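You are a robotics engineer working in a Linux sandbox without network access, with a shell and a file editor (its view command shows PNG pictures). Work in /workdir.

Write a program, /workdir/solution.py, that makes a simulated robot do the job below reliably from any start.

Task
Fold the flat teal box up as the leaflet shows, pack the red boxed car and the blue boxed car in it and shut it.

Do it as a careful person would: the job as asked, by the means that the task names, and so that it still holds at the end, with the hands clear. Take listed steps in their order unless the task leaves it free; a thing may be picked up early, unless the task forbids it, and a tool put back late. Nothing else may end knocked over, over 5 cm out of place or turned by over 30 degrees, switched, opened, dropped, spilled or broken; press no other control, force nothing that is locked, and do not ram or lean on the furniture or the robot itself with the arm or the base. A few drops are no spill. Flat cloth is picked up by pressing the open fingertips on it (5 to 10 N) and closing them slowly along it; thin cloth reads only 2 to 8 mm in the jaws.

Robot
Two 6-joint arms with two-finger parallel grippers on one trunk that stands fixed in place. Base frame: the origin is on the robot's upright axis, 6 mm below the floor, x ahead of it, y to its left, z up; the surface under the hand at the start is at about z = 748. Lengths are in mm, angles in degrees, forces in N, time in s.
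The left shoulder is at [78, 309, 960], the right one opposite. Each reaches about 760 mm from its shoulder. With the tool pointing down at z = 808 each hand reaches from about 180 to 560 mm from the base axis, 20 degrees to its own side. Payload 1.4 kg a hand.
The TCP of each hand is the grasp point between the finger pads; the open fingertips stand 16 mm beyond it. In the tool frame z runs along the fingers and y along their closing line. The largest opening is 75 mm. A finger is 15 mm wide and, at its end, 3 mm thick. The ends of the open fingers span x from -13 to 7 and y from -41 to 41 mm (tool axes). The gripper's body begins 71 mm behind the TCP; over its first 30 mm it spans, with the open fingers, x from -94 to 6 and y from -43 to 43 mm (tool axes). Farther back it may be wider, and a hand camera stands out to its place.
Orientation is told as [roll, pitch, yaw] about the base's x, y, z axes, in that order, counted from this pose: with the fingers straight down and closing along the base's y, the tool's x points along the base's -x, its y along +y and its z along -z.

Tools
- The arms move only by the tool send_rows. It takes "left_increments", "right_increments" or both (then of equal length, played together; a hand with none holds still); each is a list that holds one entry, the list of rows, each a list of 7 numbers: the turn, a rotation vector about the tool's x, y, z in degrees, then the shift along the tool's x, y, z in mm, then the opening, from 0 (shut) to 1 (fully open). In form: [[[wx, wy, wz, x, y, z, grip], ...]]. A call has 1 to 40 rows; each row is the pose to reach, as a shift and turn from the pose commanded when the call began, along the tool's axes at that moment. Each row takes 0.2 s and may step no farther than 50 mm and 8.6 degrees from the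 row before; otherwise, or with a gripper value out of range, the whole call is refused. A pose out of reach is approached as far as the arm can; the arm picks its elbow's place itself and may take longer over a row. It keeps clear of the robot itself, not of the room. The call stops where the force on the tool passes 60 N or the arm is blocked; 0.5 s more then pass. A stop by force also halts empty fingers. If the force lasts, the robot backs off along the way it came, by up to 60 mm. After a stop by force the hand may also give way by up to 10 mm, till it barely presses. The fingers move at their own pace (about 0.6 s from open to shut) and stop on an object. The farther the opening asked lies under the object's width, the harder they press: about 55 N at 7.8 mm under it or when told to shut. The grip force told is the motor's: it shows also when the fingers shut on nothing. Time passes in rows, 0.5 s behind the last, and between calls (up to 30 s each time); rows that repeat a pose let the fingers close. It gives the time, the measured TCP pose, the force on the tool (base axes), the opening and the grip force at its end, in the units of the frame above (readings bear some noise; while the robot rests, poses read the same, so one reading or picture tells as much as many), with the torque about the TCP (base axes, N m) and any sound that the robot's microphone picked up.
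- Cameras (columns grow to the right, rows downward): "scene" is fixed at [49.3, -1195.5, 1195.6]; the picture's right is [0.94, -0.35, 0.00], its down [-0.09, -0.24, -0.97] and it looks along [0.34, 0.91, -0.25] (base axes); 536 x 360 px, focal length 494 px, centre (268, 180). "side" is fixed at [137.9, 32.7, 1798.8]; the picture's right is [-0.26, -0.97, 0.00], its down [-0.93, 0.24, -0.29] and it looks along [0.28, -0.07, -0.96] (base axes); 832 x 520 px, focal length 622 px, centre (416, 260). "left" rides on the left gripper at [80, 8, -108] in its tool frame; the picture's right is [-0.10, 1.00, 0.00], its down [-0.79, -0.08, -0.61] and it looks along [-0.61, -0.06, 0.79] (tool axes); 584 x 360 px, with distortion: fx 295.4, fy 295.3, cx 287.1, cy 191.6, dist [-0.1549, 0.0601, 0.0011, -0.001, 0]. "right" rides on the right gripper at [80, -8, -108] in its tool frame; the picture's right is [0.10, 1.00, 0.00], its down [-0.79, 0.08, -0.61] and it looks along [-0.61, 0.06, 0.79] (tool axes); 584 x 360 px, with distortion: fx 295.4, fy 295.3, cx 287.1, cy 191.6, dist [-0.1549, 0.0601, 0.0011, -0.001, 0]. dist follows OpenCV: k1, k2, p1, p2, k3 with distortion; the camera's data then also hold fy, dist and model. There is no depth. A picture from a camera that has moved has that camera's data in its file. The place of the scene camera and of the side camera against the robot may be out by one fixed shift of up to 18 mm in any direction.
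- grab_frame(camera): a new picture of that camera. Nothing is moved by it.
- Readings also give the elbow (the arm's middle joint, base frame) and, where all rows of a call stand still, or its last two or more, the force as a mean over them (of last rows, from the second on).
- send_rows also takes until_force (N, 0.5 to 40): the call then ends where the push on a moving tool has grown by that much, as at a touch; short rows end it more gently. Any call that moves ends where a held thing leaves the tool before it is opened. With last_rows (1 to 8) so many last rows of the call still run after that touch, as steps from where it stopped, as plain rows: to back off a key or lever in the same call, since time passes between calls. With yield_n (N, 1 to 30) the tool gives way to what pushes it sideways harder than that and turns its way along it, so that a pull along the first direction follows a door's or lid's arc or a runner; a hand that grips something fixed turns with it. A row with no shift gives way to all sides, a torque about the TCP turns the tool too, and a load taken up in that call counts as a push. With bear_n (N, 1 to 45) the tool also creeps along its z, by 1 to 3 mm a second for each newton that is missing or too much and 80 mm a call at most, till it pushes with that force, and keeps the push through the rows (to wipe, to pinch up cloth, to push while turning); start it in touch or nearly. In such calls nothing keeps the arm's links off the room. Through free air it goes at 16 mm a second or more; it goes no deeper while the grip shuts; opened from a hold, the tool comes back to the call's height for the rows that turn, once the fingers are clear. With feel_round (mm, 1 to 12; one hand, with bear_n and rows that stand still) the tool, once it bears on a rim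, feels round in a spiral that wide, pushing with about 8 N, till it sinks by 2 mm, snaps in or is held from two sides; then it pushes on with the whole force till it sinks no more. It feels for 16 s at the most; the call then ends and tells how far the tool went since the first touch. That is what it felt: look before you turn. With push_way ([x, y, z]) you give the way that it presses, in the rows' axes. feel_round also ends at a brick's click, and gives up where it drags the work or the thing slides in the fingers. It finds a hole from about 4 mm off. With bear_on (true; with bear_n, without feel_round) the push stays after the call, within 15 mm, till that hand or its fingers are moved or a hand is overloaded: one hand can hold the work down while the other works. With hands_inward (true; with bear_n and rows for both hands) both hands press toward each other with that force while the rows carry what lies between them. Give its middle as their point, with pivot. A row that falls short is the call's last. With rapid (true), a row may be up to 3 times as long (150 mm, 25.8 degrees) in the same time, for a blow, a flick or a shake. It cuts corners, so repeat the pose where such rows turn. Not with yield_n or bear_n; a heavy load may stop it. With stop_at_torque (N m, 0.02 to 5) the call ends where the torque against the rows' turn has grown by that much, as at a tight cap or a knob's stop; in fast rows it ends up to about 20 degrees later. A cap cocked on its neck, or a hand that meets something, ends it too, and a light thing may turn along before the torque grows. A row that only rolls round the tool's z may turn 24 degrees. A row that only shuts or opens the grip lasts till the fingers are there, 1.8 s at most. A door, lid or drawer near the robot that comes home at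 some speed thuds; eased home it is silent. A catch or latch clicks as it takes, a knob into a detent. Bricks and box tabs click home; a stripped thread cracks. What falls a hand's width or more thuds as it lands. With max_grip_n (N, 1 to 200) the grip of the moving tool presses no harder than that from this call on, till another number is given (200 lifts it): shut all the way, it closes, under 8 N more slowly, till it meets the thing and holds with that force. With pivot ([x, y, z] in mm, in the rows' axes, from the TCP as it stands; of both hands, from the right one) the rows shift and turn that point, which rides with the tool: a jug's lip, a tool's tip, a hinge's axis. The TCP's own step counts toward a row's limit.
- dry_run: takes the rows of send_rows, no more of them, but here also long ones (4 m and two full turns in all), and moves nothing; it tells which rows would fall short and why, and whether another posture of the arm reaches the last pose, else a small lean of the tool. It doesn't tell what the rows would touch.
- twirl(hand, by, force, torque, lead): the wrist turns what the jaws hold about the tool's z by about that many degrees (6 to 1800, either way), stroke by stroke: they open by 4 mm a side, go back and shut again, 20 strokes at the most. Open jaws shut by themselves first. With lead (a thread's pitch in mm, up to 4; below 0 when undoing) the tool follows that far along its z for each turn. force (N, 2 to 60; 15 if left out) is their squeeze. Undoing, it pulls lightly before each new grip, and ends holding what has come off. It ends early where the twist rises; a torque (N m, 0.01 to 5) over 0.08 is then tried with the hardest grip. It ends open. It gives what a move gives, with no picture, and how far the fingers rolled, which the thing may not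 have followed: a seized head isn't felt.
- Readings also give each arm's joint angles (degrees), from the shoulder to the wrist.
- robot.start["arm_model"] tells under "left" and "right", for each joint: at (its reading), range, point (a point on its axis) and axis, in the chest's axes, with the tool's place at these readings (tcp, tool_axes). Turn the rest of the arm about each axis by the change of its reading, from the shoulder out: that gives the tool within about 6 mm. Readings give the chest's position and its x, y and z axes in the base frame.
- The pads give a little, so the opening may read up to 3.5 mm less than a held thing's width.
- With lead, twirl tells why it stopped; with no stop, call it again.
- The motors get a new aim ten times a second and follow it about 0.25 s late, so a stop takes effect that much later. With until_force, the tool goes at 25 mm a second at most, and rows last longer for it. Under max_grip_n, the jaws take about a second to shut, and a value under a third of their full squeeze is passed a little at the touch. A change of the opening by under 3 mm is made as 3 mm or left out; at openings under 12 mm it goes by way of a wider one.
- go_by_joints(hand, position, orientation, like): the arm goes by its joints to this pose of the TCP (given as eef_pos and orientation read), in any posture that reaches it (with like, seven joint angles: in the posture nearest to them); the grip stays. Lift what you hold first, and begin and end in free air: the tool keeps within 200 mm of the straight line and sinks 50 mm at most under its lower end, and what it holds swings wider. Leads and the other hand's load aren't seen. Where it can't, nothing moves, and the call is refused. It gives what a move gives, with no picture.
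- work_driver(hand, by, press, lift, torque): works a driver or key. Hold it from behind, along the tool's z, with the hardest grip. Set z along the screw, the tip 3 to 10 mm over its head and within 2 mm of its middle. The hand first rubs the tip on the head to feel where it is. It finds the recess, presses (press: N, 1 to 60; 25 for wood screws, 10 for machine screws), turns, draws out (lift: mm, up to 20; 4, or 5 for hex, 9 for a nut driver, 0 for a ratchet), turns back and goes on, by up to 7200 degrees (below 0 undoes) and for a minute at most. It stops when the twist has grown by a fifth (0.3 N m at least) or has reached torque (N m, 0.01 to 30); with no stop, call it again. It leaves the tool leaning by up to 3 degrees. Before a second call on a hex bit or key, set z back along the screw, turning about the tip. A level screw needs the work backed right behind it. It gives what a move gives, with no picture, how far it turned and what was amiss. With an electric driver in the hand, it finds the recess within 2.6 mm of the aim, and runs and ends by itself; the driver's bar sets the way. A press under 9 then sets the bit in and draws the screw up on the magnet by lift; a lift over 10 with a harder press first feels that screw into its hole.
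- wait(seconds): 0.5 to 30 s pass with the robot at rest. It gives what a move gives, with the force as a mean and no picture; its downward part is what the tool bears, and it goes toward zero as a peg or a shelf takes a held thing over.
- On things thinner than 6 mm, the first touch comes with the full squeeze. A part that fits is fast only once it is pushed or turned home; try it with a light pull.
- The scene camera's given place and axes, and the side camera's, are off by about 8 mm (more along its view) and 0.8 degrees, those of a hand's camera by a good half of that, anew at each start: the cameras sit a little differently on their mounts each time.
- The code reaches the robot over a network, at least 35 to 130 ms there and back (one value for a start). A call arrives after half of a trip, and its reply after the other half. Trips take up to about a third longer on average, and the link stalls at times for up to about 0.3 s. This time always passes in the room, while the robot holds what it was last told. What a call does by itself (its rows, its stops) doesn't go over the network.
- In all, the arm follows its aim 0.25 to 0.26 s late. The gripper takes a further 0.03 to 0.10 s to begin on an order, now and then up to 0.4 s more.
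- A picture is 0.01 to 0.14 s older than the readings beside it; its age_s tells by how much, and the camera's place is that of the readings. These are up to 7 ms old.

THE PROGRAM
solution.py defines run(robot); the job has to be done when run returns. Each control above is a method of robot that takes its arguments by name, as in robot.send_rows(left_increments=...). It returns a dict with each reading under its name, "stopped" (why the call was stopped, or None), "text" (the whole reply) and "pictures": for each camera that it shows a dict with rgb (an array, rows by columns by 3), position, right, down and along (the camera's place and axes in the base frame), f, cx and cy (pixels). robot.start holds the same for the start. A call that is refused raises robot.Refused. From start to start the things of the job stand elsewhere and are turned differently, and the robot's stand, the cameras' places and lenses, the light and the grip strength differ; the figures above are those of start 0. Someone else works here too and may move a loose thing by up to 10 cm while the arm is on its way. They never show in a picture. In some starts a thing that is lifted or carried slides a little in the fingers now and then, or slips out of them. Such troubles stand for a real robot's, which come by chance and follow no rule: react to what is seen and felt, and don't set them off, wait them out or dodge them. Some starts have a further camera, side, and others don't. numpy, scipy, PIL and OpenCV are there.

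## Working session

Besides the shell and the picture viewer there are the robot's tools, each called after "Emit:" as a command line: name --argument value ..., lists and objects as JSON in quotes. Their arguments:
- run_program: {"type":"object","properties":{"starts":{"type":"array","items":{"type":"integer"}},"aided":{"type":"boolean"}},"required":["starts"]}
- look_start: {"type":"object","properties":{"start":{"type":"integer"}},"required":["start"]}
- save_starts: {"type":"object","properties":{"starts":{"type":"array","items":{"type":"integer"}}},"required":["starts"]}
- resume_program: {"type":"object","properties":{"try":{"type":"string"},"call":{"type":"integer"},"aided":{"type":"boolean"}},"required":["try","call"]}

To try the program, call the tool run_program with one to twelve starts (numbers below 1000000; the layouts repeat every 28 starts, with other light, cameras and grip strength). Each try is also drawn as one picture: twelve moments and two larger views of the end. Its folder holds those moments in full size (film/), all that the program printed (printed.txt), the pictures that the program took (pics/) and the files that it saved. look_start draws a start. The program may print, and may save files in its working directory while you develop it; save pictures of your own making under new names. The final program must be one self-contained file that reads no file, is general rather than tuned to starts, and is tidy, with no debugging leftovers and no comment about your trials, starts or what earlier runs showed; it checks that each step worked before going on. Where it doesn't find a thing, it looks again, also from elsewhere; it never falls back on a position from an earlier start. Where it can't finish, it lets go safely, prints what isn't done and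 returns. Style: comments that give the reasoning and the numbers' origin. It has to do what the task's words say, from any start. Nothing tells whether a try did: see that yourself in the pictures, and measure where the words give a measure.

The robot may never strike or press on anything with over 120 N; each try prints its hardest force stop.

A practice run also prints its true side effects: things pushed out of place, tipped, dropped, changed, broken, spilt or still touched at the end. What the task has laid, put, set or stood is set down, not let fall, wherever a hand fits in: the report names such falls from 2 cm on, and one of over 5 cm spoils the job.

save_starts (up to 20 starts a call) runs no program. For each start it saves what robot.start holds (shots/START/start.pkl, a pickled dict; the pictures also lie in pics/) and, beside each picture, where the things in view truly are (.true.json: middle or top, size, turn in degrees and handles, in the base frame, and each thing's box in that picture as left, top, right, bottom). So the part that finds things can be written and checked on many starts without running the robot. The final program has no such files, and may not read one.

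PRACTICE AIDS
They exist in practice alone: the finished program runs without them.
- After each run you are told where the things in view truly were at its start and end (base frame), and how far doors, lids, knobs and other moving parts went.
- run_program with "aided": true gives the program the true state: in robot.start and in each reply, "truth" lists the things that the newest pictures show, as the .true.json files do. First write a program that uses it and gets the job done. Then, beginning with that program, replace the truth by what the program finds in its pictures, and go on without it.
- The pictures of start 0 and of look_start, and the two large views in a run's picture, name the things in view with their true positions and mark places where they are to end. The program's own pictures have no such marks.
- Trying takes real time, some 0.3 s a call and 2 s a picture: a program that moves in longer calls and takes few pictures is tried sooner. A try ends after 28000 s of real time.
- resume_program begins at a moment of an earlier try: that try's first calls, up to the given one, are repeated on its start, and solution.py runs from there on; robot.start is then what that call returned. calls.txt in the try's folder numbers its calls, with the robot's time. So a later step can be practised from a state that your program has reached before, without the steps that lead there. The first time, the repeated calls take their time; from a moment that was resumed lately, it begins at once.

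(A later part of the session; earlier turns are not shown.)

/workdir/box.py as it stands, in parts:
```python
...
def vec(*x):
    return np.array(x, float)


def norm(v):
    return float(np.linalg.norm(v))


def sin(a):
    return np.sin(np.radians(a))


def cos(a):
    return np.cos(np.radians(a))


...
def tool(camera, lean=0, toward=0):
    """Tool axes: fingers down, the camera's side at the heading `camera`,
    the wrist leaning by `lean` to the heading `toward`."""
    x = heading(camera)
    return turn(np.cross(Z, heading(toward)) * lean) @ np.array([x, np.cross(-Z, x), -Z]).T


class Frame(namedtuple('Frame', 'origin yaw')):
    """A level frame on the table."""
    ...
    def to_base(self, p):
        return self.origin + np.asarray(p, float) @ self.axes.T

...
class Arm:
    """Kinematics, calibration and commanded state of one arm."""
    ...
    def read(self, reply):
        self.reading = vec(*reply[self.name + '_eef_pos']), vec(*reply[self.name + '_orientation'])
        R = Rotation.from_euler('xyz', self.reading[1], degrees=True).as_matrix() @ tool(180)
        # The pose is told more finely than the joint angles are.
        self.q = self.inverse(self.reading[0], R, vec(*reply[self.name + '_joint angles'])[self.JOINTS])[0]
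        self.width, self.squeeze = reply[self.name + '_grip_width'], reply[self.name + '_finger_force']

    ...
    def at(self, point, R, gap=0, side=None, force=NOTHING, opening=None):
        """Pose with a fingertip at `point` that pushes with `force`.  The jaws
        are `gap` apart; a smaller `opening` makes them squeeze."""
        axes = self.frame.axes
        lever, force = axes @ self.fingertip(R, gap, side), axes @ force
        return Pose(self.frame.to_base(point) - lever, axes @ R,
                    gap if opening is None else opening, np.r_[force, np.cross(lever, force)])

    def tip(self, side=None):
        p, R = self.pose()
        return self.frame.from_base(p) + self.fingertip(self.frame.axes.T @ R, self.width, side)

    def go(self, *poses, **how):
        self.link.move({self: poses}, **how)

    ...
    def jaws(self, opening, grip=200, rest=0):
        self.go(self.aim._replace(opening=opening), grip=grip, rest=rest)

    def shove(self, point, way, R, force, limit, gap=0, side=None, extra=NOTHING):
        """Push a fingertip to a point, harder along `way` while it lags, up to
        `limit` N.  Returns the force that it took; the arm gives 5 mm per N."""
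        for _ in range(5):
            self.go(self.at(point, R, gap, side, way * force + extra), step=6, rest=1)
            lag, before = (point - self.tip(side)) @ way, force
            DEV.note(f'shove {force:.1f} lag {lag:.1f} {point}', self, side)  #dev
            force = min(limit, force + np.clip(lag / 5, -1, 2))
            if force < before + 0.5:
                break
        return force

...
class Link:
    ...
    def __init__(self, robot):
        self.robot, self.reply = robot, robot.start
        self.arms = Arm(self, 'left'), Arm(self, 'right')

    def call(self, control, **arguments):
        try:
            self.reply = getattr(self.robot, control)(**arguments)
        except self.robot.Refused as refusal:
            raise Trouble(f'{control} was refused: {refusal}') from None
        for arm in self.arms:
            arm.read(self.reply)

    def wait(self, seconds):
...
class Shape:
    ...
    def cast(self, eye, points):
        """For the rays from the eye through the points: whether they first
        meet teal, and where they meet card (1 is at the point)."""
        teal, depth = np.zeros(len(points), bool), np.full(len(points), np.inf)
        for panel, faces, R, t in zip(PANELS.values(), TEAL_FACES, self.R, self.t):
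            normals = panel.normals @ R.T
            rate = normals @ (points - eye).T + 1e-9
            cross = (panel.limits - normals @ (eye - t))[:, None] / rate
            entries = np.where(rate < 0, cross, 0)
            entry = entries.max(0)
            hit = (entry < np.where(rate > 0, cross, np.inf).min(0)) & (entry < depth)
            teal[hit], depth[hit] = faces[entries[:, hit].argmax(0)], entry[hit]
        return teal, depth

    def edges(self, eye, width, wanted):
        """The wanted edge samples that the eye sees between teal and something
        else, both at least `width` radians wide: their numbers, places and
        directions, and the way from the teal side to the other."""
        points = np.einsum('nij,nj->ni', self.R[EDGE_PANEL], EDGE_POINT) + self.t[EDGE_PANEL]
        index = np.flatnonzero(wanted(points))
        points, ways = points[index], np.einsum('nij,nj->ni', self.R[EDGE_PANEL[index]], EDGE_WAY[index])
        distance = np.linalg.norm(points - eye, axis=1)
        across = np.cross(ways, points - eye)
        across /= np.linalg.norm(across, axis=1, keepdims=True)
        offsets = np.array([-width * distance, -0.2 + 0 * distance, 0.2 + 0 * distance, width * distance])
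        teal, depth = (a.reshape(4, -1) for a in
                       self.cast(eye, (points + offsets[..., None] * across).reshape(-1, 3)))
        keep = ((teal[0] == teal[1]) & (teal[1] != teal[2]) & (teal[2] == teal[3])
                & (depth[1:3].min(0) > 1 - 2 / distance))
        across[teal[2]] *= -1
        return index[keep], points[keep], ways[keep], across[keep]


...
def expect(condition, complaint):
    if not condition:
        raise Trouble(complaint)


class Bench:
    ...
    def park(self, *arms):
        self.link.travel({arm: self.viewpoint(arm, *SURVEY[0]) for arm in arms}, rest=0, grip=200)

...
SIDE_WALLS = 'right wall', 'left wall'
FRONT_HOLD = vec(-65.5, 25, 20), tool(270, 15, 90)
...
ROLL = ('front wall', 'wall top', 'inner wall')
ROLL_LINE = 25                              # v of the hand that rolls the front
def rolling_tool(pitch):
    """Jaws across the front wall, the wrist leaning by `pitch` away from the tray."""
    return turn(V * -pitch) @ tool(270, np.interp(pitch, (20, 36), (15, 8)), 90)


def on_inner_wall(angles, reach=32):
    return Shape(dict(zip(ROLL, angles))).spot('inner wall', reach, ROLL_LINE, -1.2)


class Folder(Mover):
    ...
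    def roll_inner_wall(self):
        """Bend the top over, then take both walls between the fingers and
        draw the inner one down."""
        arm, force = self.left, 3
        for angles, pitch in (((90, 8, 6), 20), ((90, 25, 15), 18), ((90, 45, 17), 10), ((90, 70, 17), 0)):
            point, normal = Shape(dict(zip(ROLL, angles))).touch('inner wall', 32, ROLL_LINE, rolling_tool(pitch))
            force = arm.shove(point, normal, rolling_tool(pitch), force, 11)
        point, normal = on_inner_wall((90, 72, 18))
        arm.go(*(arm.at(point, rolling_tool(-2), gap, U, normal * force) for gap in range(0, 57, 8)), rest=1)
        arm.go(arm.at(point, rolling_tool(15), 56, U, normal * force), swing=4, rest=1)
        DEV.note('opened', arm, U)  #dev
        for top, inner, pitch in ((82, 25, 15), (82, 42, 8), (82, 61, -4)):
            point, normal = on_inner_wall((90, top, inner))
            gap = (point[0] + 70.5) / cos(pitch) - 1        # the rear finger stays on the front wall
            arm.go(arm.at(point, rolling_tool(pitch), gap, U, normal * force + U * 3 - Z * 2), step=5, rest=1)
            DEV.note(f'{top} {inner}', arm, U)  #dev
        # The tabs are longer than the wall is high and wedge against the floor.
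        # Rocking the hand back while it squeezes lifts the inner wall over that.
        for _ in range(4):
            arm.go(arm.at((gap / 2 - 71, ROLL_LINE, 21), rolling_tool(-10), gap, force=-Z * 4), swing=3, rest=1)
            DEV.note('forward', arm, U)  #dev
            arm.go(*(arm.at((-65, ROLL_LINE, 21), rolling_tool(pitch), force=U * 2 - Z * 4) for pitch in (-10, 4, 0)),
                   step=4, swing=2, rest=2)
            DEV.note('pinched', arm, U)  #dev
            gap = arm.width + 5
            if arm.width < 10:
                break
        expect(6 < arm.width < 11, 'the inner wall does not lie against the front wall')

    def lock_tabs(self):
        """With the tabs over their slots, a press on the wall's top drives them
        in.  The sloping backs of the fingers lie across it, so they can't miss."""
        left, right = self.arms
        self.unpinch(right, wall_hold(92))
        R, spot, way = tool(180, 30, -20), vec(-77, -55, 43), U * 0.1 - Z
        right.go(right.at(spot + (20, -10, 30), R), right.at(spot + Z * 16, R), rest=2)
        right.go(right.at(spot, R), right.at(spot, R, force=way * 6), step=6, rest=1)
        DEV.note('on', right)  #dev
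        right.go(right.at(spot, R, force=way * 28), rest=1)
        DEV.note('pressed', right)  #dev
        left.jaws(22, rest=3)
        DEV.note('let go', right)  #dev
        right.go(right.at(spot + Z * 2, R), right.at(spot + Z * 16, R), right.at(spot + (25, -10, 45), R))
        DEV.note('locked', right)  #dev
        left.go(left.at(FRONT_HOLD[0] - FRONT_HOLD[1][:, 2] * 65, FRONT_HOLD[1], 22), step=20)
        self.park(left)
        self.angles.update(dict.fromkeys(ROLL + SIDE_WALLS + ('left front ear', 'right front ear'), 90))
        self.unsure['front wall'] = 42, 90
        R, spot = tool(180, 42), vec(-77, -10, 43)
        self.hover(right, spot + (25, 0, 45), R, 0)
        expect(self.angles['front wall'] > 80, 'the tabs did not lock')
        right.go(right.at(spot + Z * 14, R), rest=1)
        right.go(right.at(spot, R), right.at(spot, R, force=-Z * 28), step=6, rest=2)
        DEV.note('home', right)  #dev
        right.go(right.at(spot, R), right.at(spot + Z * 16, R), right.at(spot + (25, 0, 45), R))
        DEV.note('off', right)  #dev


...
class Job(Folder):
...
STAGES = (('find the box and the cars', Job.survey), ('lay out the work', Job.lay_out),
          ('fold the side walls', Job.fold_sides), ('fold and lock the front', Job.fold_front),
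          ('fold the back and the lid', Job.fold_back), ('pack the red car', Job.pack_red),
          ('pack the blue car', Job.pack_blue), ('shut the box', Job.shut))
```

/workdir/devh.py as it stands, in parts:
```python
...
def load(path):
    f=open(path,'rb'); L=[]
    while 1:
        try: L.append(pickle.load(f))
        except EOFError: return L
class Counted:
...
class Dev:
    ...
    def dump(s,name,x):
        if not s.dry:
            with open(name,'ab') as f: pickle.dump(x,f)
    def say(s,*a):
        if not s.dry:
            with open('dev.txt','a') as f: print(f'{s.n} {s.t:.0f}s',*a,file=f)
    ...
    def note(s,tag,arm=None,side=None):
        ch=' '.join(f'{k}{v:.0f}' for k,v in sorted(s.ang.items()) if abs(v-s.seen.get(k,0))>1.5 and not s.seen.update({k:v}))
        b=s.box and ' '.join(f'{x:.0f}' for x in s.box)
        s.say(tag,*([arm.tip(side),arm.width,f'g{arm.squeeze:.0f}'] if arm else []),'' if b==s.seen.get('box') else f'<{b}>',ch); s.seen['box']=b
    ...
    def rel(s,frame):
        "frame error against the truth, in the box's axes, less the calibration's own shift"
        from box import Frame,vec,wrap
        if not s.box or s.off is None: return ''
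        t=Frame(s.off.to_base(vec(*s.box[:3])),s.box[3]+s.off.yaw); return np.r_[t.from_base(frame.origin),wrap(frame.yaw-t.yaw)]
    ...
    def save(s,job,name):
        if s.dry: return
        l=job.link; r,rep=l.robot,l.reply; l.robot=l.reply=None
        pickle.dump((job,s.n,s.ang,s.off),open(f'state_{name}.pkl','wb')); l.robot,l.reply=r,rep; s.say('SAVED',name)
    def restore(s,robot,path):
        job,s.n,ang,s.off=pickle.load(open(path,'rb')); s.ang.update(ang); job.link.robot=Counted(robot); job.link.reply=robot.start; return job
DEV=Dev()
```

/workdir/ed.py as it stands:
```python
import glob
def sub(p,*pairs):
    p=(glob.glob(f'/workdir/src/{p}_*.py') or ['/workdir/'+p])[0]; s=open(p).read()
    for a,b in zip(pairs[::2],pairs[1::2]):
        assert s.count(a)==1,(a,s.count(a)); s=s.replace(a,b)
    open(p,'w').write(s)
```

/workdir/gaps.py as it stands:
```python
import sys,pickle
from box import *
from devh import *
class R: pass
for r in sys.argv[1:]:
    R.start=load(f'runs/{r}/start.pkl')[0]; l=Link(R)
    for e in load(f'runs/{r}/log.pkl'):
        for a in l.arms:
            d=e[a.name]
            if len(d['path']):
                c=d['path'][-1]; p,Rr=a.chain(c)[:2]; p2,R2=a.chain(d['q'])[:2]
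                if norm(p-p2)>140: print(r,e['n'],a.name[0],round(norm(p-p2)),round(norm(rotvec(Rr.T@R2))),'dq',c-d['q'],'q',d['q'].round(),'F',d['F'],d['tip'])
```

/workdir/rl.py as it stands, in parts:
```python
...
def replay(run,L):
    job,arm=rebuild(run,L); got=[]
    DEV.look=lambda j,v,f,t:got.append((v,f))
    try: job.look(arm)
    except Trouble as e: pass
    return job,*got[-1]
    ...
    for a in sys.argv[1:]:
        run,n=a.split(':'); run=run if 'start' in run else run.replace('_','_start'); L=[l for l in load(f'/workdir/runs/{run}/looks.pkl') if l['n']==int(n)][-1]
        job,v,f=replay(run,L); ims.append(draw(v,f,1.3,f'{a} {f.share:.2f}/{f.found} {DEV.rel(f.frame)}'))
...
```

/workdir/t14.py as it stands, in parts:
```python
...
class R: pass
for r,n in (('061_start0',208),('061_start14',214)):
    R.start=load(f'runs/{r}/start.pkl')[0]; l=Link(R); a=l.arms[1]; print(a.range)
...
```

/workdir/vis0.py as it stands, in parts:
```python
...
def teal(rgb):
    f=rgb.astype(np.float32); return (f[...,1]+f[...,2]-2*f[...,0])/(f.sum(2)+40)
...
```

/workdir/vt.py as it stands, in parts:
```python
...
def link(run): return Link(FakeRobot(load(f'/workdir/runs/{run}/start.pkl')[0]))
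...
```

```bash
cd /workdir && python - <<'E'
from ed import sub
import re
s=open('src/i_fold.py').read()
a=s.index('        arm, force = self.left, 3'); b=s.index('        # The tabs are longer')
s=s[:a]+'''        arm, R = self.left, rolling_tool(28)
        point, normal = on_inner_wall((90, 7, 5))
        arm.go(arm.at(point, R, force=normal * 2.5), step=6, rest=1)
        DEV.note(f'upright {point}', arm)  #dev
        arm.feel(point, U)
        point = on_inner_wall((90, 28, 14))[0]
        force = arm.shove(point, vec(cos(22), 0, -sin(22)), rolling_tool(36), 3.5, 10)
        # With the rear finger held against the front wall, the other cannot slide off.
        for top, inner, pitch in ((45, 15, 39), (70, 16, 25), (82, 25, 15), (82, 42, 8), (82, 61, -4)):
            point, normal = on_inner_wall((90, top, inner))
            gap = (point[0] + 70.5) / cos(pitch) - 1
            arm.go(arm.at(point, rolling_tool(pitch), gap, U, normal * force + U * 3 - Z * 2 * (top > 80)),
                   step=5, rest=1)
            DEV.note(f'{top} {inner} {point} {arm.tip(-U)}', arm, U)  #dev
'''+s[b:]
a=s.index('        right.go(right.at(spot, R, force=way * 28)')
s=s[:a]+'''        right.go(right.at(spot, R, force=way * 22), rest=1)
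        DEV.note('pressed', right)  #dev
        # A hard pinch holds the inner wall up, and without any it springs past the slots.
        left.go(left.at((-65, ROLL_LINE, 21), rolling_tool(-3), force=U * 2 - Z * 12), rest=5, grip=12)
        DEV.note('eased', left)  #dev
        left.go(left.at((-65, ROLL_LINE, 21), rolling_tool(0)))
        DEV.note('unloaded', left)  #dev
        left.jaws(24, rest=1)
        DEV.note('let go', right)  #dev
        right.go(right.at(spot + Z * 2, R), right.at(spot + Z * 16, R), right.at(spot + (25, -10, 45), R))
        DEV.note('locked', right)  #dev
        left.go(left.at(FRONT_HOLD[0] - FRONT_HOLD[1][:, 2] * 65, FRONT_HOLD[1], 24), step=20)
        self.park(left)
        self.angles.update(dict.fromkeys(ROLL + SIDE_WALLS + ('left front ear', 'right front ear'), 90))
        self.unsure.pop('front wall', None)
        R, spot = tool(180, 44), vec(-77, -10, 43)
        right.go(right.at(spot + Z * 35, R), right.at(spot + Z * 14, R), rest=1)
        right.go(right.at(spot, R), right.at(spot, R, force=-Z * 28), step=6, rest=2)
        DEV.note('home', right)  #dev
        right.go(right.at(spot, R), right.at(spot + Z * 16, R), right.at(spot + (25, 0, 45), R))
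        DEV.note('off', right)  #dev
        expect(self.link.clicks > 1, 'the tabs did not click home')
'''
open('src/i_fold.py','w').write(s)
sub('b','''    def shove(self''','''    def feel(self, point, way, side=None):
        """The fingertip rests on the box at `point`: correct the box's place along `way`."""
        self.frame = Frame(self.frame.to_base(way * ((self.tip(side) - point) @ way)), self.frame.yaw)

    def shove(self''',
'''        self.arms = Arm(self, 'left'), Arm(self, 'right')
''','''        self.arms = Arm(self, 'left'), Arm(self, 'right')
        self.clicks = 0
''','''        for arm in self.arms:
            arm.read(self.reply)
''','''        self.clicks += sum(sounds.count('click') for sounds in re.findall('heard:.*', self.reply['text']))
        for arm in self.arms:
            arm.read(self.reply)
''')
sub('c','''        """For the rays from the eye through the points: whether they first
        meet teal, and where they meet card (1 is at the point)."""''','''        """Whether the rays from the eye through the points first meet teal."""''',
'        return teal, depth\n','        return teal\n',
'''        teal, depth = (a.reshape(4, -1) for a in
                       self.cast(eye, (points + offsets[..., None] * across).reshape(-1, 3)))
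        keep = ((teal[0] == teal[1]) & (teal[1] != teal[2]) & (teal[2] == teal[3])
                & (depth[1:3].min(0) > 1 - 2 / distance))
''','''        teal = self.cast(eye, (points + offsets[..., None] * across).reshape(-1, 3)).reshape(4, -1)
        keep = (teal[0] == teal[1]) & (teal[1] != teal[2]) & (teal[2] == teal[3])
''')
sub('devh.py','job.link.reply=robot.start; return job','job.link.reply=robot.start; job.link.__dict__.setdefault("clicks",0); return job')
E
python build.py && python dry2.py | grep -v "box lid"; python rl.py 061_0:180 061_14:186; grep -h "SAVED 3" runs/062_start{15,0,101,102}/dev.txt
cat > w_all.py <<'E'
import sys; sys.path.insert(0,'/workdir')
import box,traceback,glob
from box import *
from devh import *
def run(robot):
    k0=0
    if robot.start['t']>1:
        f=[f for f in sorted(glob.glob('/workdir/runs/*/state_*.pkl')) if f[14:17]>='061']
        key=[*robot.start['left_eef_pos'],*robot.start['right_eef_pos']]
        f=min(f[::-1],key=lambda f:round(norm(np.concatenate([a.reading[0] for a in pickle.load(open(f,'rb'))[0].arms])-key),2))
        job=DEV.restore(robot,f); k0=int(f[-5]); DEV.say('FROM',f)
    else: job=Job(Counted(robot))
    DEV.dump('start.pkl',load(f[:-11]+'start.pkl')[0] if k0 else {k:v for k,v in robot.start.items() if k!='pictures'})
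    try:
        for k in range(k0,len(STAGES)):
            if k>k0: DEV.save(job,k)
            STAGES[k][1](job)
    except Trouble as e:
        DEV.note('TROUBLE '+str(e)); print(k,e,[f'{f.name}:{f.lineno}' for f in traceback.extract_tb(e.__traceback__)][1:4])
E
cp w_all.py solution.py; python - <<'E'
from rl import *
for run,n in (('061_start0',180),('061_start14',186)):
    job,v,f=replay(run,[l for l in load(f'runs/{run}/looks.pkl') if l['n']==n][-1]); print(f.share,f.found,DEV.rel(f.frame))
E
```

```text
6 fold_front:1617 roll_inner_wall:1438 l 1/2 tip[-56.  25.  23.] hands-7
6 fold_front:1617 roll_inner_wall:1444 l 0/2 tip[-56.  25.  22.] hands-6
6 fold_front:1617 roll_inner_wall:1446 l 0/12 tip[-59.  25.  21.] hands-7
6 fold_front:1618 lock_tabs:1460 r 4/5 tip[-77. -55.  59.] hands-3
6 fold_front:1618 lock_tabs:1461 r 0/6 tip[-77. -55.  54.] hands-1
6 shut:1557 lower_lid:1536 r 4/7 tip[93. -0. 94.] box flap-9
6 shut:1557 lower_lid:1550 r 0/1 tip[47. -0. 51.] box flap-9
rows,calls,pictures [1928, 267, 42] time 545.8
159 340s SAVED 3
119 235s SAVED 3
132 254s SAVED 3
117 246s SAVED 3
0.9 126 [-2.7  1.7 -1.7  0.2]
0.9083969465648855 119 [-2.  -1.3 -0.7 -0.5]
```

Emit:
run_program --starts '[15,101,102]' --aided true

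```text
start 15: the program ran to its end; ended at 402 s after 196 calls; force stops 0; side effects: car box front is still touched; car box right side is still touched; car box left front ear is still touched; car box inner is still touched; picture: runs/063_start15/film.png
truly, at the start (base frame, mm): flat teal box middle [441.0, 126.0, 743.0], turned -82.0 degrees; boxed car middle [302.0, 301.0, 755.0], turned -27.0 degrees; flat teal box inside top [442.0, 126.0, 744.0], turned -82.0 degrees; boxed car middle [479.0, -92.0, 755.0], turned 3.0 degrees; carburetor middle [378.0, -335.0, 754.0], turned -85.0 degrees; flat teal box left front ear middle [335.0, 210.0, 743.0], turned to -0.0 degrees (shut 90.0, open 0.0); flat teal box left side middle [427.0, 223.0, 743.0], turned to 0.0 degrees (shut 90.0, open 0.0); crank pulley middle [377.0, -255.0, 750.0], turned -85.0 degrees; flat teal box wall top middle [326.0, 110.0, 743.0], turned to -0.0 degrees (shut 90.0, open 0.0); flat teal box front wall middle [351.0, 114.0, 743.0], turned to -0.0 degrees (shut 90.0, open 0.0); flat teal box inner wall middle [302.0, 107.0, 743.0], turned to 0.0 degrees (shut 90.0, open 0.0); finned valve cover middle [488.0, -326.0, 751.0], turned -85.0 degrees; flat teal box left back ear middle [516.0, 235.0, 743.0], turned to 0.0 degrees (shut 90.0, open 0.0); intake manifold middle [486.0, -246.0, 753.0], turned -85.0 degrees; flat teal box right front ear middle [362.0, 16.0, 743.0], turned to -0.0 degrees (shut 90.0, open 0.0); flat teal box back wall middle [531.0, 138.0, 743.0], turned to -0.0 degrees (shut 90.0, open 0.0)
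truly, at the end (base frame, mm): flat teal box middle [416.0, 16.0, 743.0], turned -139.0 degrees; boxed car middle [504.0, 206.0, 755.0], turned 0.0 degrees; flat teal box inside top [417.0, 15.0, 744.0], turned -139.0 degrees; boxed car middle [261.0, -253.0, 757.0], turned 90.0 degrees; flat teal box left front ear middle [414.0, 102.0, 770.0], turned to 89.5 degrees (shut 90.0, open 0.0); flat teal box wall top middle [371.0, 69.0, 789.0], turned to 1.5 degrees (shut 90.0, open 0.0); flat teal box front wall middle [371.0, 69.0, 765.0], turned to 89.9 degrees (shut 90.0, open 0.0); flat teal box right side middle [359.0, -33.0, 765.0], turned to 91.5 degrees (shut 90.0, open 0.0); flat teal box inner wall middle [370.0, 69.0, 814.0], turned to -3.7 degrees (shut 90.0, open 0.0); flat teal box right back ear middle [417.0, -102.0, 764.0], turned to -0.4 degrees (shut 90.0, open 0.0); flat teal box right front ear middle [336.0, 34.0, 764.0], turned to 89.6 degrees (shut 90.0, open 0.0); flat teal box left side middle [477.0, 69.0, 764.0], turned to 77.5 degrees (shut 90.0, open 0.0); flat teal box back wall middle [475.0, -52.0, 743.0], turned to 0.2 degrees (shut 90.0, open 0.0); flat teal box right lid wing middle [466.0, -177.0, 745.0], turned to 1.5 degrees (shut 90.0, open 0.0); flat teal box lid middle [531.0, -117.0, 744.0], turned to 0.6 degrees (shut 90.0, open 0.0); flat teal box left back ear middle [542.0, 8.0, 762.0], turned to -20.6 degrees (shut 90.0, open 0.0)
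truly, parts that move: flat teal box left front ear turns from 90 (shut) to 0 (open) degrees: -0 at the start, -37.8 to 147.4 on the way, 89.5 at the end; flat teal box left side turns from 90 (shut) to 0 (open) degrees: 0 at the start, 0 to 149.4 on the way, 77.5 at the end; flat teal box wall top turns from 90 (shut) to 0 (open) degrees: -0 at the start, -0 to 35.4 on the way, 1.5 at the end; flat teal box front wall turns from 90 (shut) to 0 (open) degrees: -0 at the start, -0 to 90.7 on the way, 89.9 at the end; flat teal box inner wall turns from 90 (shut) to 0 (open) degrees: 0 at the start, -3.7 to 12.6 on the way, -3.7 at the end; flat teal box left back ear turns from 90 (shut) to 0 (open) degrees: 0 at the start, -37.8 to 0.1 on the way, -20.6 at the end; flat teal box right front ear turns from 90 (shut) to 0 (open) degrees: -0 at the start, -0 to 145.3 on the way, 89.6 at the end; flat teal box back wall turns from 90 (shut) to 0 (open) degrees: -0 at the start, -0 to 3 on the way, 0.2 at the end
3 the inner wall does not lie against the front wall ['fold_front:1617', 'roll_inner_wall:1452', 'expect:875']

start 101: the program ran to its end; ended at 354 s after 174 calls; force stops 0; side effects: car box front is still touched; car box right side is still touched; car box left front ear is still touched; car box inner is still touched; picture: runs/063_start101/film.png
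truly, at the start (base frame, mm): flat teal box middle [339.0, -50.0, 749.0], turned -84.0 degrees; boxed car middle [398.0, 164.0, 761.0], turned 133.0 degrees; flat teal box inside top [341.0, -50.0, 750.0], turned -84.0 degrees; boxed car middle [265.0, -247.0, 761.0], turned 58.0 degrees; square mast middle [322.0, 385.0, 830.0], turned -85.0 degrees; block battery middle [180.0, 414.0, 758.0], turned -85.0 degrees; start tree base middle [304.0, 554.0, 767.0], turned -85.0 degrees; knurled top nut middle [164.0, 488.0, 758.0], turned -175.0 degrees; battery cover middle [186.0, 334.0, 760.0], turned -85.0 degrees; flat teal box right side middle [349.0, -148.0, 749.0], turned to 0.0 degrees (shut 90.0, open 0.0); flat teal box right front ear middle [256.0, -157.0, 749.0], turned to -0.0 degrees (shut 90.0, open 0.0); white lamp pod middle [153.0, 577.0, 759.0], turned -85.0 degrees; start tree leaflet middle [502.0, 570.0, 880.0], turned -85.0 degrees; flat teal box front wall middle [249.0, -59.0, 749.0], turned to -0.0 degrees (shut 90.0, open 0.0); flat teal box wall top middle [224.0, -62.0, 749.0], turned to -0.0 degrees (shut 90.0, open 0.0); flat teal box right back ear middle [438.0, -138.0, 749.0], turned to 0.0 degrees (shut 90.0, open 0.0)
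truly, at the end (base frame, mm): flat teal box middle [408.0, 36.0, 749.0], turned -138.0 degrees; boxed car middle [501.0, 291.0, 761.0], turned -179.0 degrees; flat teal box inside top [409.0, 35.0, 750.0], turned -138.0 degrees; boxed car middle [261.0, -242.0, 761.0], turned 91.0 degrees; flat teal box wall top middle [362.0, 87.0, 795.0], turned to 3.2 degrees (shut 90.0, open 0.0); flat teal box left front ear middle [404.0, 121.0, 775.0], turned to 89.4 degrees (shut 90.0, open 0.0); flat teal box front wall middle [362.0, 87.0, 770.0], turned to 89.9 degrees (shut 90.0, open 0.0); flat teal box right side middle [351.0, -15.0, 770.0], turned to 91.4 degrees (shut 90.0, open 0.0); flat teal box inner wall middle [362.0, 87.0, 820.0], turned to -1.6 degrees (shut 90.0, open 0.0); flat teal box right back ear middle [411.0, -82.0, 770.0], turned to -0.6 degrees (shut 90.0, open 0.0); flat teal box right front ear middle [328.0, 52.0, 770.0], turned to 89.6 degrees (shut 90.0, open 0.0); flat teal box left side middle [468.0, 90.0, 770.0], turned to 80.2 degrees (shut 90.0, open 0.0); flat teal box back wall middle [469.0, -32.0, 749.0], turned to -0.1 degrees (shut 90.0, open 0.0); flat teal box right lid wing middle [462.0, -156.0, 749.0], turned to 1.4 degrees (shut 90.0, open 0.0); flat teal box lid middle [526.0, -95.0, 749.0], turned to 0.1 degrees (shut 90.0, open 0.0); flat teal box left back ear middle [535.0, 34.0, 768.0], turned to -33.7 degrees (shut 90.0, open 0.0)
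truly, parts that move: flat teal box right side turns from 90 (shut) to 0 (open) degrees: 0 at the start, 0 to 133.7 on the way, 91.4 at the end; flat teal box right front ear turns from 90 (shut) to 0 (open) degrees: -0 at the start, -0.1 to 146.6 on the way, 89.6 at the end; flat teal box front wall turns from 90 (shut) to 0 (open) degrees: -0 at the start, -0 to 90.8 on the way, 89.9 at the end; flat teal box wall top turns from 90 (shut) to 0 (open) degrees: -0 at the start, -0 to 36 on the way, 3.2 at the end; flat teal box right back ear turns from 90 (shut) to 0 (open) degrees: 0 at the start, -0.6 to 0 on the way, -0.6 at the end; flat teal box left side turns from 90 (shut) to 0 (open) degrees: 0 at the start, 0 to 160.3 on the way, 80.2 at the end; flat teal box left back ear turns from 90 (shut) to 0 (open) degrees: 0 at the start, -76.6 to 0.2 on the way, -33.7 at the end; flat teal box left front ear turns from 90 (shut) to 0 (open) degrees: -0 at the start, -76.6 to 144.3 on the way, 89.4 at the end
3 the inner wall does not lie against the front wall ['fold_front:1617', 'roll_inner_wall:1452', 'expect:875']

start 102: the program ran to its end; ended at 281 s after 130 calls; force stops 1, the hardest at 60 N; side effects: none; picture: runs/063_start102/film.png
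truly, at the start (base frame, mm): flat teal box middle [418.0, 56.0, 733.0], turned -90.0 degrees; boxed car middle [300.0, 221.0, 746.0], turned 164.0 degrees; flat teal box inside top [420.0, 56.0, 735.0], turned -90.0 degrees; boxed car middle [359.0, -218.0, 747.0], turned 114.0 degrees; flat teal box left front ear middle [326.0, 155.0, 733.0], turned to -0.0 degrees (shut 90.0, open 0.0); flat teal box left side middle [419.0, 154.0, 733.0], turned to 0.0 degrees (shut 90.0, open 0.0); carburetor middle [288.0, -371.0, 745.0], turned -97.0 degrees; flat teal box front wall middle [327.0, 57.0, 733.0], turned to -0.0 degrees (shut 90.0, open 0.0); flat teal box wall top middle [302.0, 57.0, 733.0], turned to -0.0 degrees (shut 90.0, open 0.0); flat teal box inner wall middle [278.0, 57.0, 733.0], turned to 0.0 degrees (shut 90.0, open 0.0); finned valve cover middle [397.0, -384.0, 741.0], turned -97.0 degrees; flat teal box left back ear middle [509.0, 154.0, 733.0], turned to 0.0 degrees (shut 90.0, open 0.0); crank pulley middle [302.0, -292.0, 740.0], turned -97.0 degrees; intake manifold middle [411.0, -305.0, 745.0], turned -97.0 degrees; flat teal box back wall middle [509.0, 56.0, 733.0], turned to -0.0 degrees (shut 90.0, open 0.0); flat teal box right front ear middle [325.0, -41.0, 733.0], turned to -0.0 degrees (shut 90.0, open 0.0)
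truly, at the end (base frame, mm): flat teal box middle [337.0, 2.0, 734.0], turned -91.0 degrees; boxed car middle [493.0, 210.0, 746.0], turned -180.0 degrees; flat teal box inside top [339.0, 2.0, 735.0], turned -91.0 degrees; boxed car middle [250.0, -253.0, 748.0], turned -90.0 degrees; flat teal box left side middle [340.0, 97.0, 744.0], turned to 28.3 degrees (shut 90.0, open 0.0); flat teal box left back ear middle [430.0, 95.0, 744.0], turned to 0.7 degrees (shut 90.0, open 0.0); flat teal box left front ear middle [247.0, 100.0, 744.0], turned to 0.5 degrees (shut 90.0, open 0.0); flat teal box back wall middle [428.0, 0.0, 734.0], turned to 0.1 degrees (shut 90.0, open 0.0); flat teal box front wall middle [246.0, 4.0, 734.0], turned to 0.8 degrees (shut 90.0, open 0.0); flat teal box wall top middle [222.0, 5.0, 734.0], turned to -0.0 degrees (shut 90.0, open 0.0); flat teal box right side middle [335.0, -82.0, 754.0], turned to 71.1 degrees (shut 90.0, open 0.0); flat teal box inner wall middle [197.0, 5.0, 735.0], turned to -0.0 degrees (shut 90.0, open 0.0); flat teal box left lid wing middle [518.0, 85.0, 734.0], turned to 0.0 degrees (shut 90.0, open 0.0); flat teal box right back ear middle [425.0, -84.0, 754.0], turned to -0.3 degrees (shut 90.0, open 0.0); flat teal box right front ear middle [242.0, -79.0, 754.0], turned to -0.3 degrees (shut 90.0, open 0.0); flat teal box lid middle [513.0, -3.0, 734.0], turned to -0.2 degrees (shut 90.0, open 0.0)
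truly, parts that move: flat teal box left front ear turns from 90 (shut) to 0 (open) degrees: -0 at the start, -0 to 0.5 on the way, 0.5 at the end; flat teal box left side turns from 90 (shut) to 0 (open) degrees: 0 at the start, 0 to 61.6 on the way, 28.3 at the end; flat teal box front wall turns from 90 (shut) to 0 (open) degrees: -0 at the start, -0 to 0.9 on the way, 0.8 at the end; flat teal box wall top turns from 90 (shut) to 0 (open) degrees: -0 at the start, -0 to -0 on the way, -0 at the end; flat teal box inner wall turns from 90 (shut) to 0 (open) degrees: 0 at the start, 0 to 0 on the way, -0 at the end; flat teal box left back ear turns from 90 (shut) to 0 (open) degrees: 0 at the start, 0 to 0.8 on the way, 0.7 at the end; flat teal box back wall turns from 90 (shut) to 0 (open) degrees: -0 at the start, -0.1 to 1.7 on the way, 0.1 at the end; flat teal box right front ear turns from 90 (shut) to 0 (open) degrees: -0 at the start, -5.9 to 0.5 on the way, -0.3 at the end
2 stopped in row 2 (left hand): the force on the tool passed its limit at 60 N (the readings are from after the stop); the commanded pose is now the measured one ['fold_sides:1601', 'raise_side_wall:1281', 'crease:1269']
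```

```bash
cd /workdir && for s in 15 101; do echo == $s; sed -n '/ upright/,$p' runs/063_start$s/dev.txt | cut -c1-170; done; grep -E "car |gripped|set " runs/063_start101/dev.txt; tail -n 32 runs/063_start102/dev.txt | cut -c1-150; python gaps.py 063_start102 | tail -5
```

```text
== 15
186 387s upright [-93.9  26.1  73.6] 0.0 g45 <419 14 743 -51 0> BW0 FW61 LFE82 LS78 RFE89 RS92
188 389s upright [-64.1  25.   83.1] [-60.6  27.8  86.1] 0.0 g45  FW85 LFE88
189 390s shove 3.5 lag 0.1 [-46.4  25.   76.1] [-45.7  29.   78. ] 0.0 g45  FW91 IW13 LFE93 WT17
190 392s 45 15 [-37.8  25.   67.6] [-58.2  30.3  50.6] [-26.2  29.8  79.1] 40.8 g0  LFE96 RFE90 WT35
191 393s 70 16 [-30.8  25.   51.7] [-60.5  29.3  48.6] [-20.3  30.1  70.1] 43.6 g0  IW-0 LFE94 WT26
192 394s 82 25 [-30.8  25.   38.6] [-60.8  29.   47.9] [-20.3  29.9  61. ] 40.6 g0  
193 396s 82 42 [-34.1  25.   29.7] [-61.   28.8  47.8] [-22.3  29.6  55.3] 37.4 g0  
194 397s 82 61 [-40.8  25.   21.4] [-79.8  28.3  22.9] [-49.4  28.4  20.1] 28.6 g1  FW72 LFE85 WT18
195 398s forward [-51.   27.5  12.9] 28.6 g1  FW75 WT20
196 402s pinched [-62.2  26.7  18.8] 5.0 g58 <416 16 743 -49 0> FW90 IW-4 LFE90 WT2
196 402s TROUBLE the inner wall does not lie against the front wall  
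== 101
164 338s upright [-94.6  24.2  73.1] 0.0 g35 <410 36 749 -49 0> BW0 FW62 LFE83 LID0 LS80 RFE89 RS92
166 340s upright [-64.1  25.   83.1] [-60.7  26.8  85.9] 0.0 g36  FW88 LFE89
167 342s shove 3.5 lag 0.1 [-46.4  25.   76.1] [-45.7  26.9  77.8] 0.0 g36 <410 35 749 -49 0> FW91 IW13 LFE92 WT20
168 344s 45 15 [-37.8  25.   67.6] [-59.9  28.3  50.3] [-27.7  27.9  78.2] 40.6 g0 <411 35 749 -50 0> LFE94 RFE91 WT36
169 345s 70 16 [-30.8  25.   51.7] [-61.1  27.7  49.8] [-20.8  28.6  71.6] 43.8 g0 <411 34 749 -50 0> IW0 RFE93 WT29
170 346s 82 25 [-30.8  25.   38.6] [-61.   27.9  49.8] [-20.4  29.   62.9] 40.6 g0  
171 348s 82 42 [-34.1  25.   29.7] [-60.8  28.   49.8] [-22.2  28.9  57.5] 37.4 g0  RFE90
172 349s 82 61 [-40.8  25.   21.4] [-70.   28.1  49.6] [-39.1  28.7  48.1] 29.0 g1 <412 34 749 -50 0> FW80 LFE87 WT27
173 350s forward [-50.4  24.7  14.2] 29.0 g1 <411 34 749 -50 0> FW75 IW2 WT20
174 354s pinched [-62.1  23.   20.9] 5.2 g49 <408 36 749 -48 0> FW90 IW-2 LBE-34 LFE89 WT3
174 354s TROUBLE the inner wall does not lie against the front wall  
19 25s car red [402.  153.5 746. ] 132 score 0.68 err [0.6 0.2 0.9]
19 25s car blue [ 258.5 -253.5  746. ] 50 score 0.56 err [ 0.4  0.7 -6.6]
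21 38s car red [402.  153.5 746. ] 130 score 0.87 err [ 0.6  0.2 -1.6]
23 44s gripped red [130.   0.   0.] [399.7 157.1 755.8] 33.2 g12 <339 -50 749 6 0> 
26 50s set red [ 0.1 -1.4  3.7] [486.1 213.7 753.7] 33.2 g13  
31 57s car blue [ 256.5 -255.   746. ] 58 score 0.94 err [-1.6 -0.8  0.9]
33 63s gripped blue [238.  -6.   5.] [ 253.6 -260.4  753.9] 34.6 g11  
36 68s set blue [1.8 2.8 2.6] [ 251.8 -255.1  752.6] 33.6 g6  
84 182s shut [-19.4 -37.8  -3.5] 68.0 g8 <418 68 733 -1 0> 
85 185s broken [-19.8 -36.8  -3.7] 42.2 g0  RS96
86 187s top 107 42 [-19.9 -36.2  -4.3] 31.5 g0  RS117
87 189s over 27 [-20.4 -35.6  -4.7] 23.5 g10  RBE-6 RFE-6 RS138
88 193s open [-18.9 -40.2  51.5] 58.2 g0 <418 71 734 -2 0> RBE-0 RFE-0 RS73
88 193s stance left ('right wall', -20) [-1.  0.  0.] [ 0.  0. -1.]
90 195s look l 0.97/189 [-1.4  0.3 -1.1  0.3] RS?73/73~0.9
93 200s bring right [  0.  -80.7  14.9] [334.   0.   0.]
95 203s look r 0.71/226 [-2.6 -0.2 -1.8  0.6]
98 209s pinched [ -0.1 -80.6  12.8] 2.0 g54 <419 71 734 -2 0> 
99 213s carried [  3.1 -72.7  13.7] 2.0 g53 <338 8 734 -1 0> 
104 218s look r 0.79/217 [-0.9 -2.7 -1.5  0.3]
105 220s SAVED 2
105 220s stance left ('left wall', 0) [-1.  0.  0.] [ 0.  0. -1.]
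108 224s look l 0.99/215 [-0.7 -1.6 -1.3  0.3]
111 233s shut [-3.6 58.5 -7.2] 71.5 g16 <338 8 733 -1 0> 
112 236s broken [-1.6 51.6 -4.8] 55.5 g0  
113 238s top 61 61 [-0.6 48.9 -2.1] 50.5 g0  
114 243s open [-3.1 50.  46.7] 67.0 g0 <338 8 734 -1 0> 
114 243s stance left ('left wall', 0) [-1.  0.  0.] [ 0.  0. -1.]
116 245s look l 0.96/191 [-0.1 -0.7 -1.5  0.7] LS?6/0~2.3
119 254s shut [-3.4 58.3 -6.8] 71.0 g8 <338 8 733 -1 0> 
120 257s broken [-1.6 51.5 -4.6] 55.0 g0  
121 259s top 68 59 [-0.2 49.4 -1.9] 46.0 g0  
122 264s open [-3.9 48.2 46.1] 63.8 g0 <338 8 734 -1 0> 
122 264s stance left ('left wall', 0) [-1.  0.  0.] [ 0.  0. -1.]
124 265s look l 0.96/191 [-0.3 -0.8 -1.6  0.7] LS?6/0~2.3
127 275s shut [-2.1 58.9 -7.2] 67.5 g17 <338 8 733 -1 0> 
128 278s broken [-0.1 49.9 -3. ] 62.5 g18  LS32
129 280s top 68 59 [ 0.7 48.5 -1.8] 55.8 g12  LS62
130 281s NOTE ['stopped in row 2 (left hand): the force on the tool passed its limit at 60 N (the readings are from after the stop); the commanded pos
130 281s TROUBLE stopped in row 2 (left hand): the force on the tool passed its limit at 60 N (the readings are from after the stop); the commanded po
063_start102 51 l 151 24 dq [-1.6 10.5  6.3  3.5 13.5 -4.6] q [36. 51. 88. 31. 74. 36.] F [5.1, -11.1, 33.4] [-43.  -72.6   1.2]
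```

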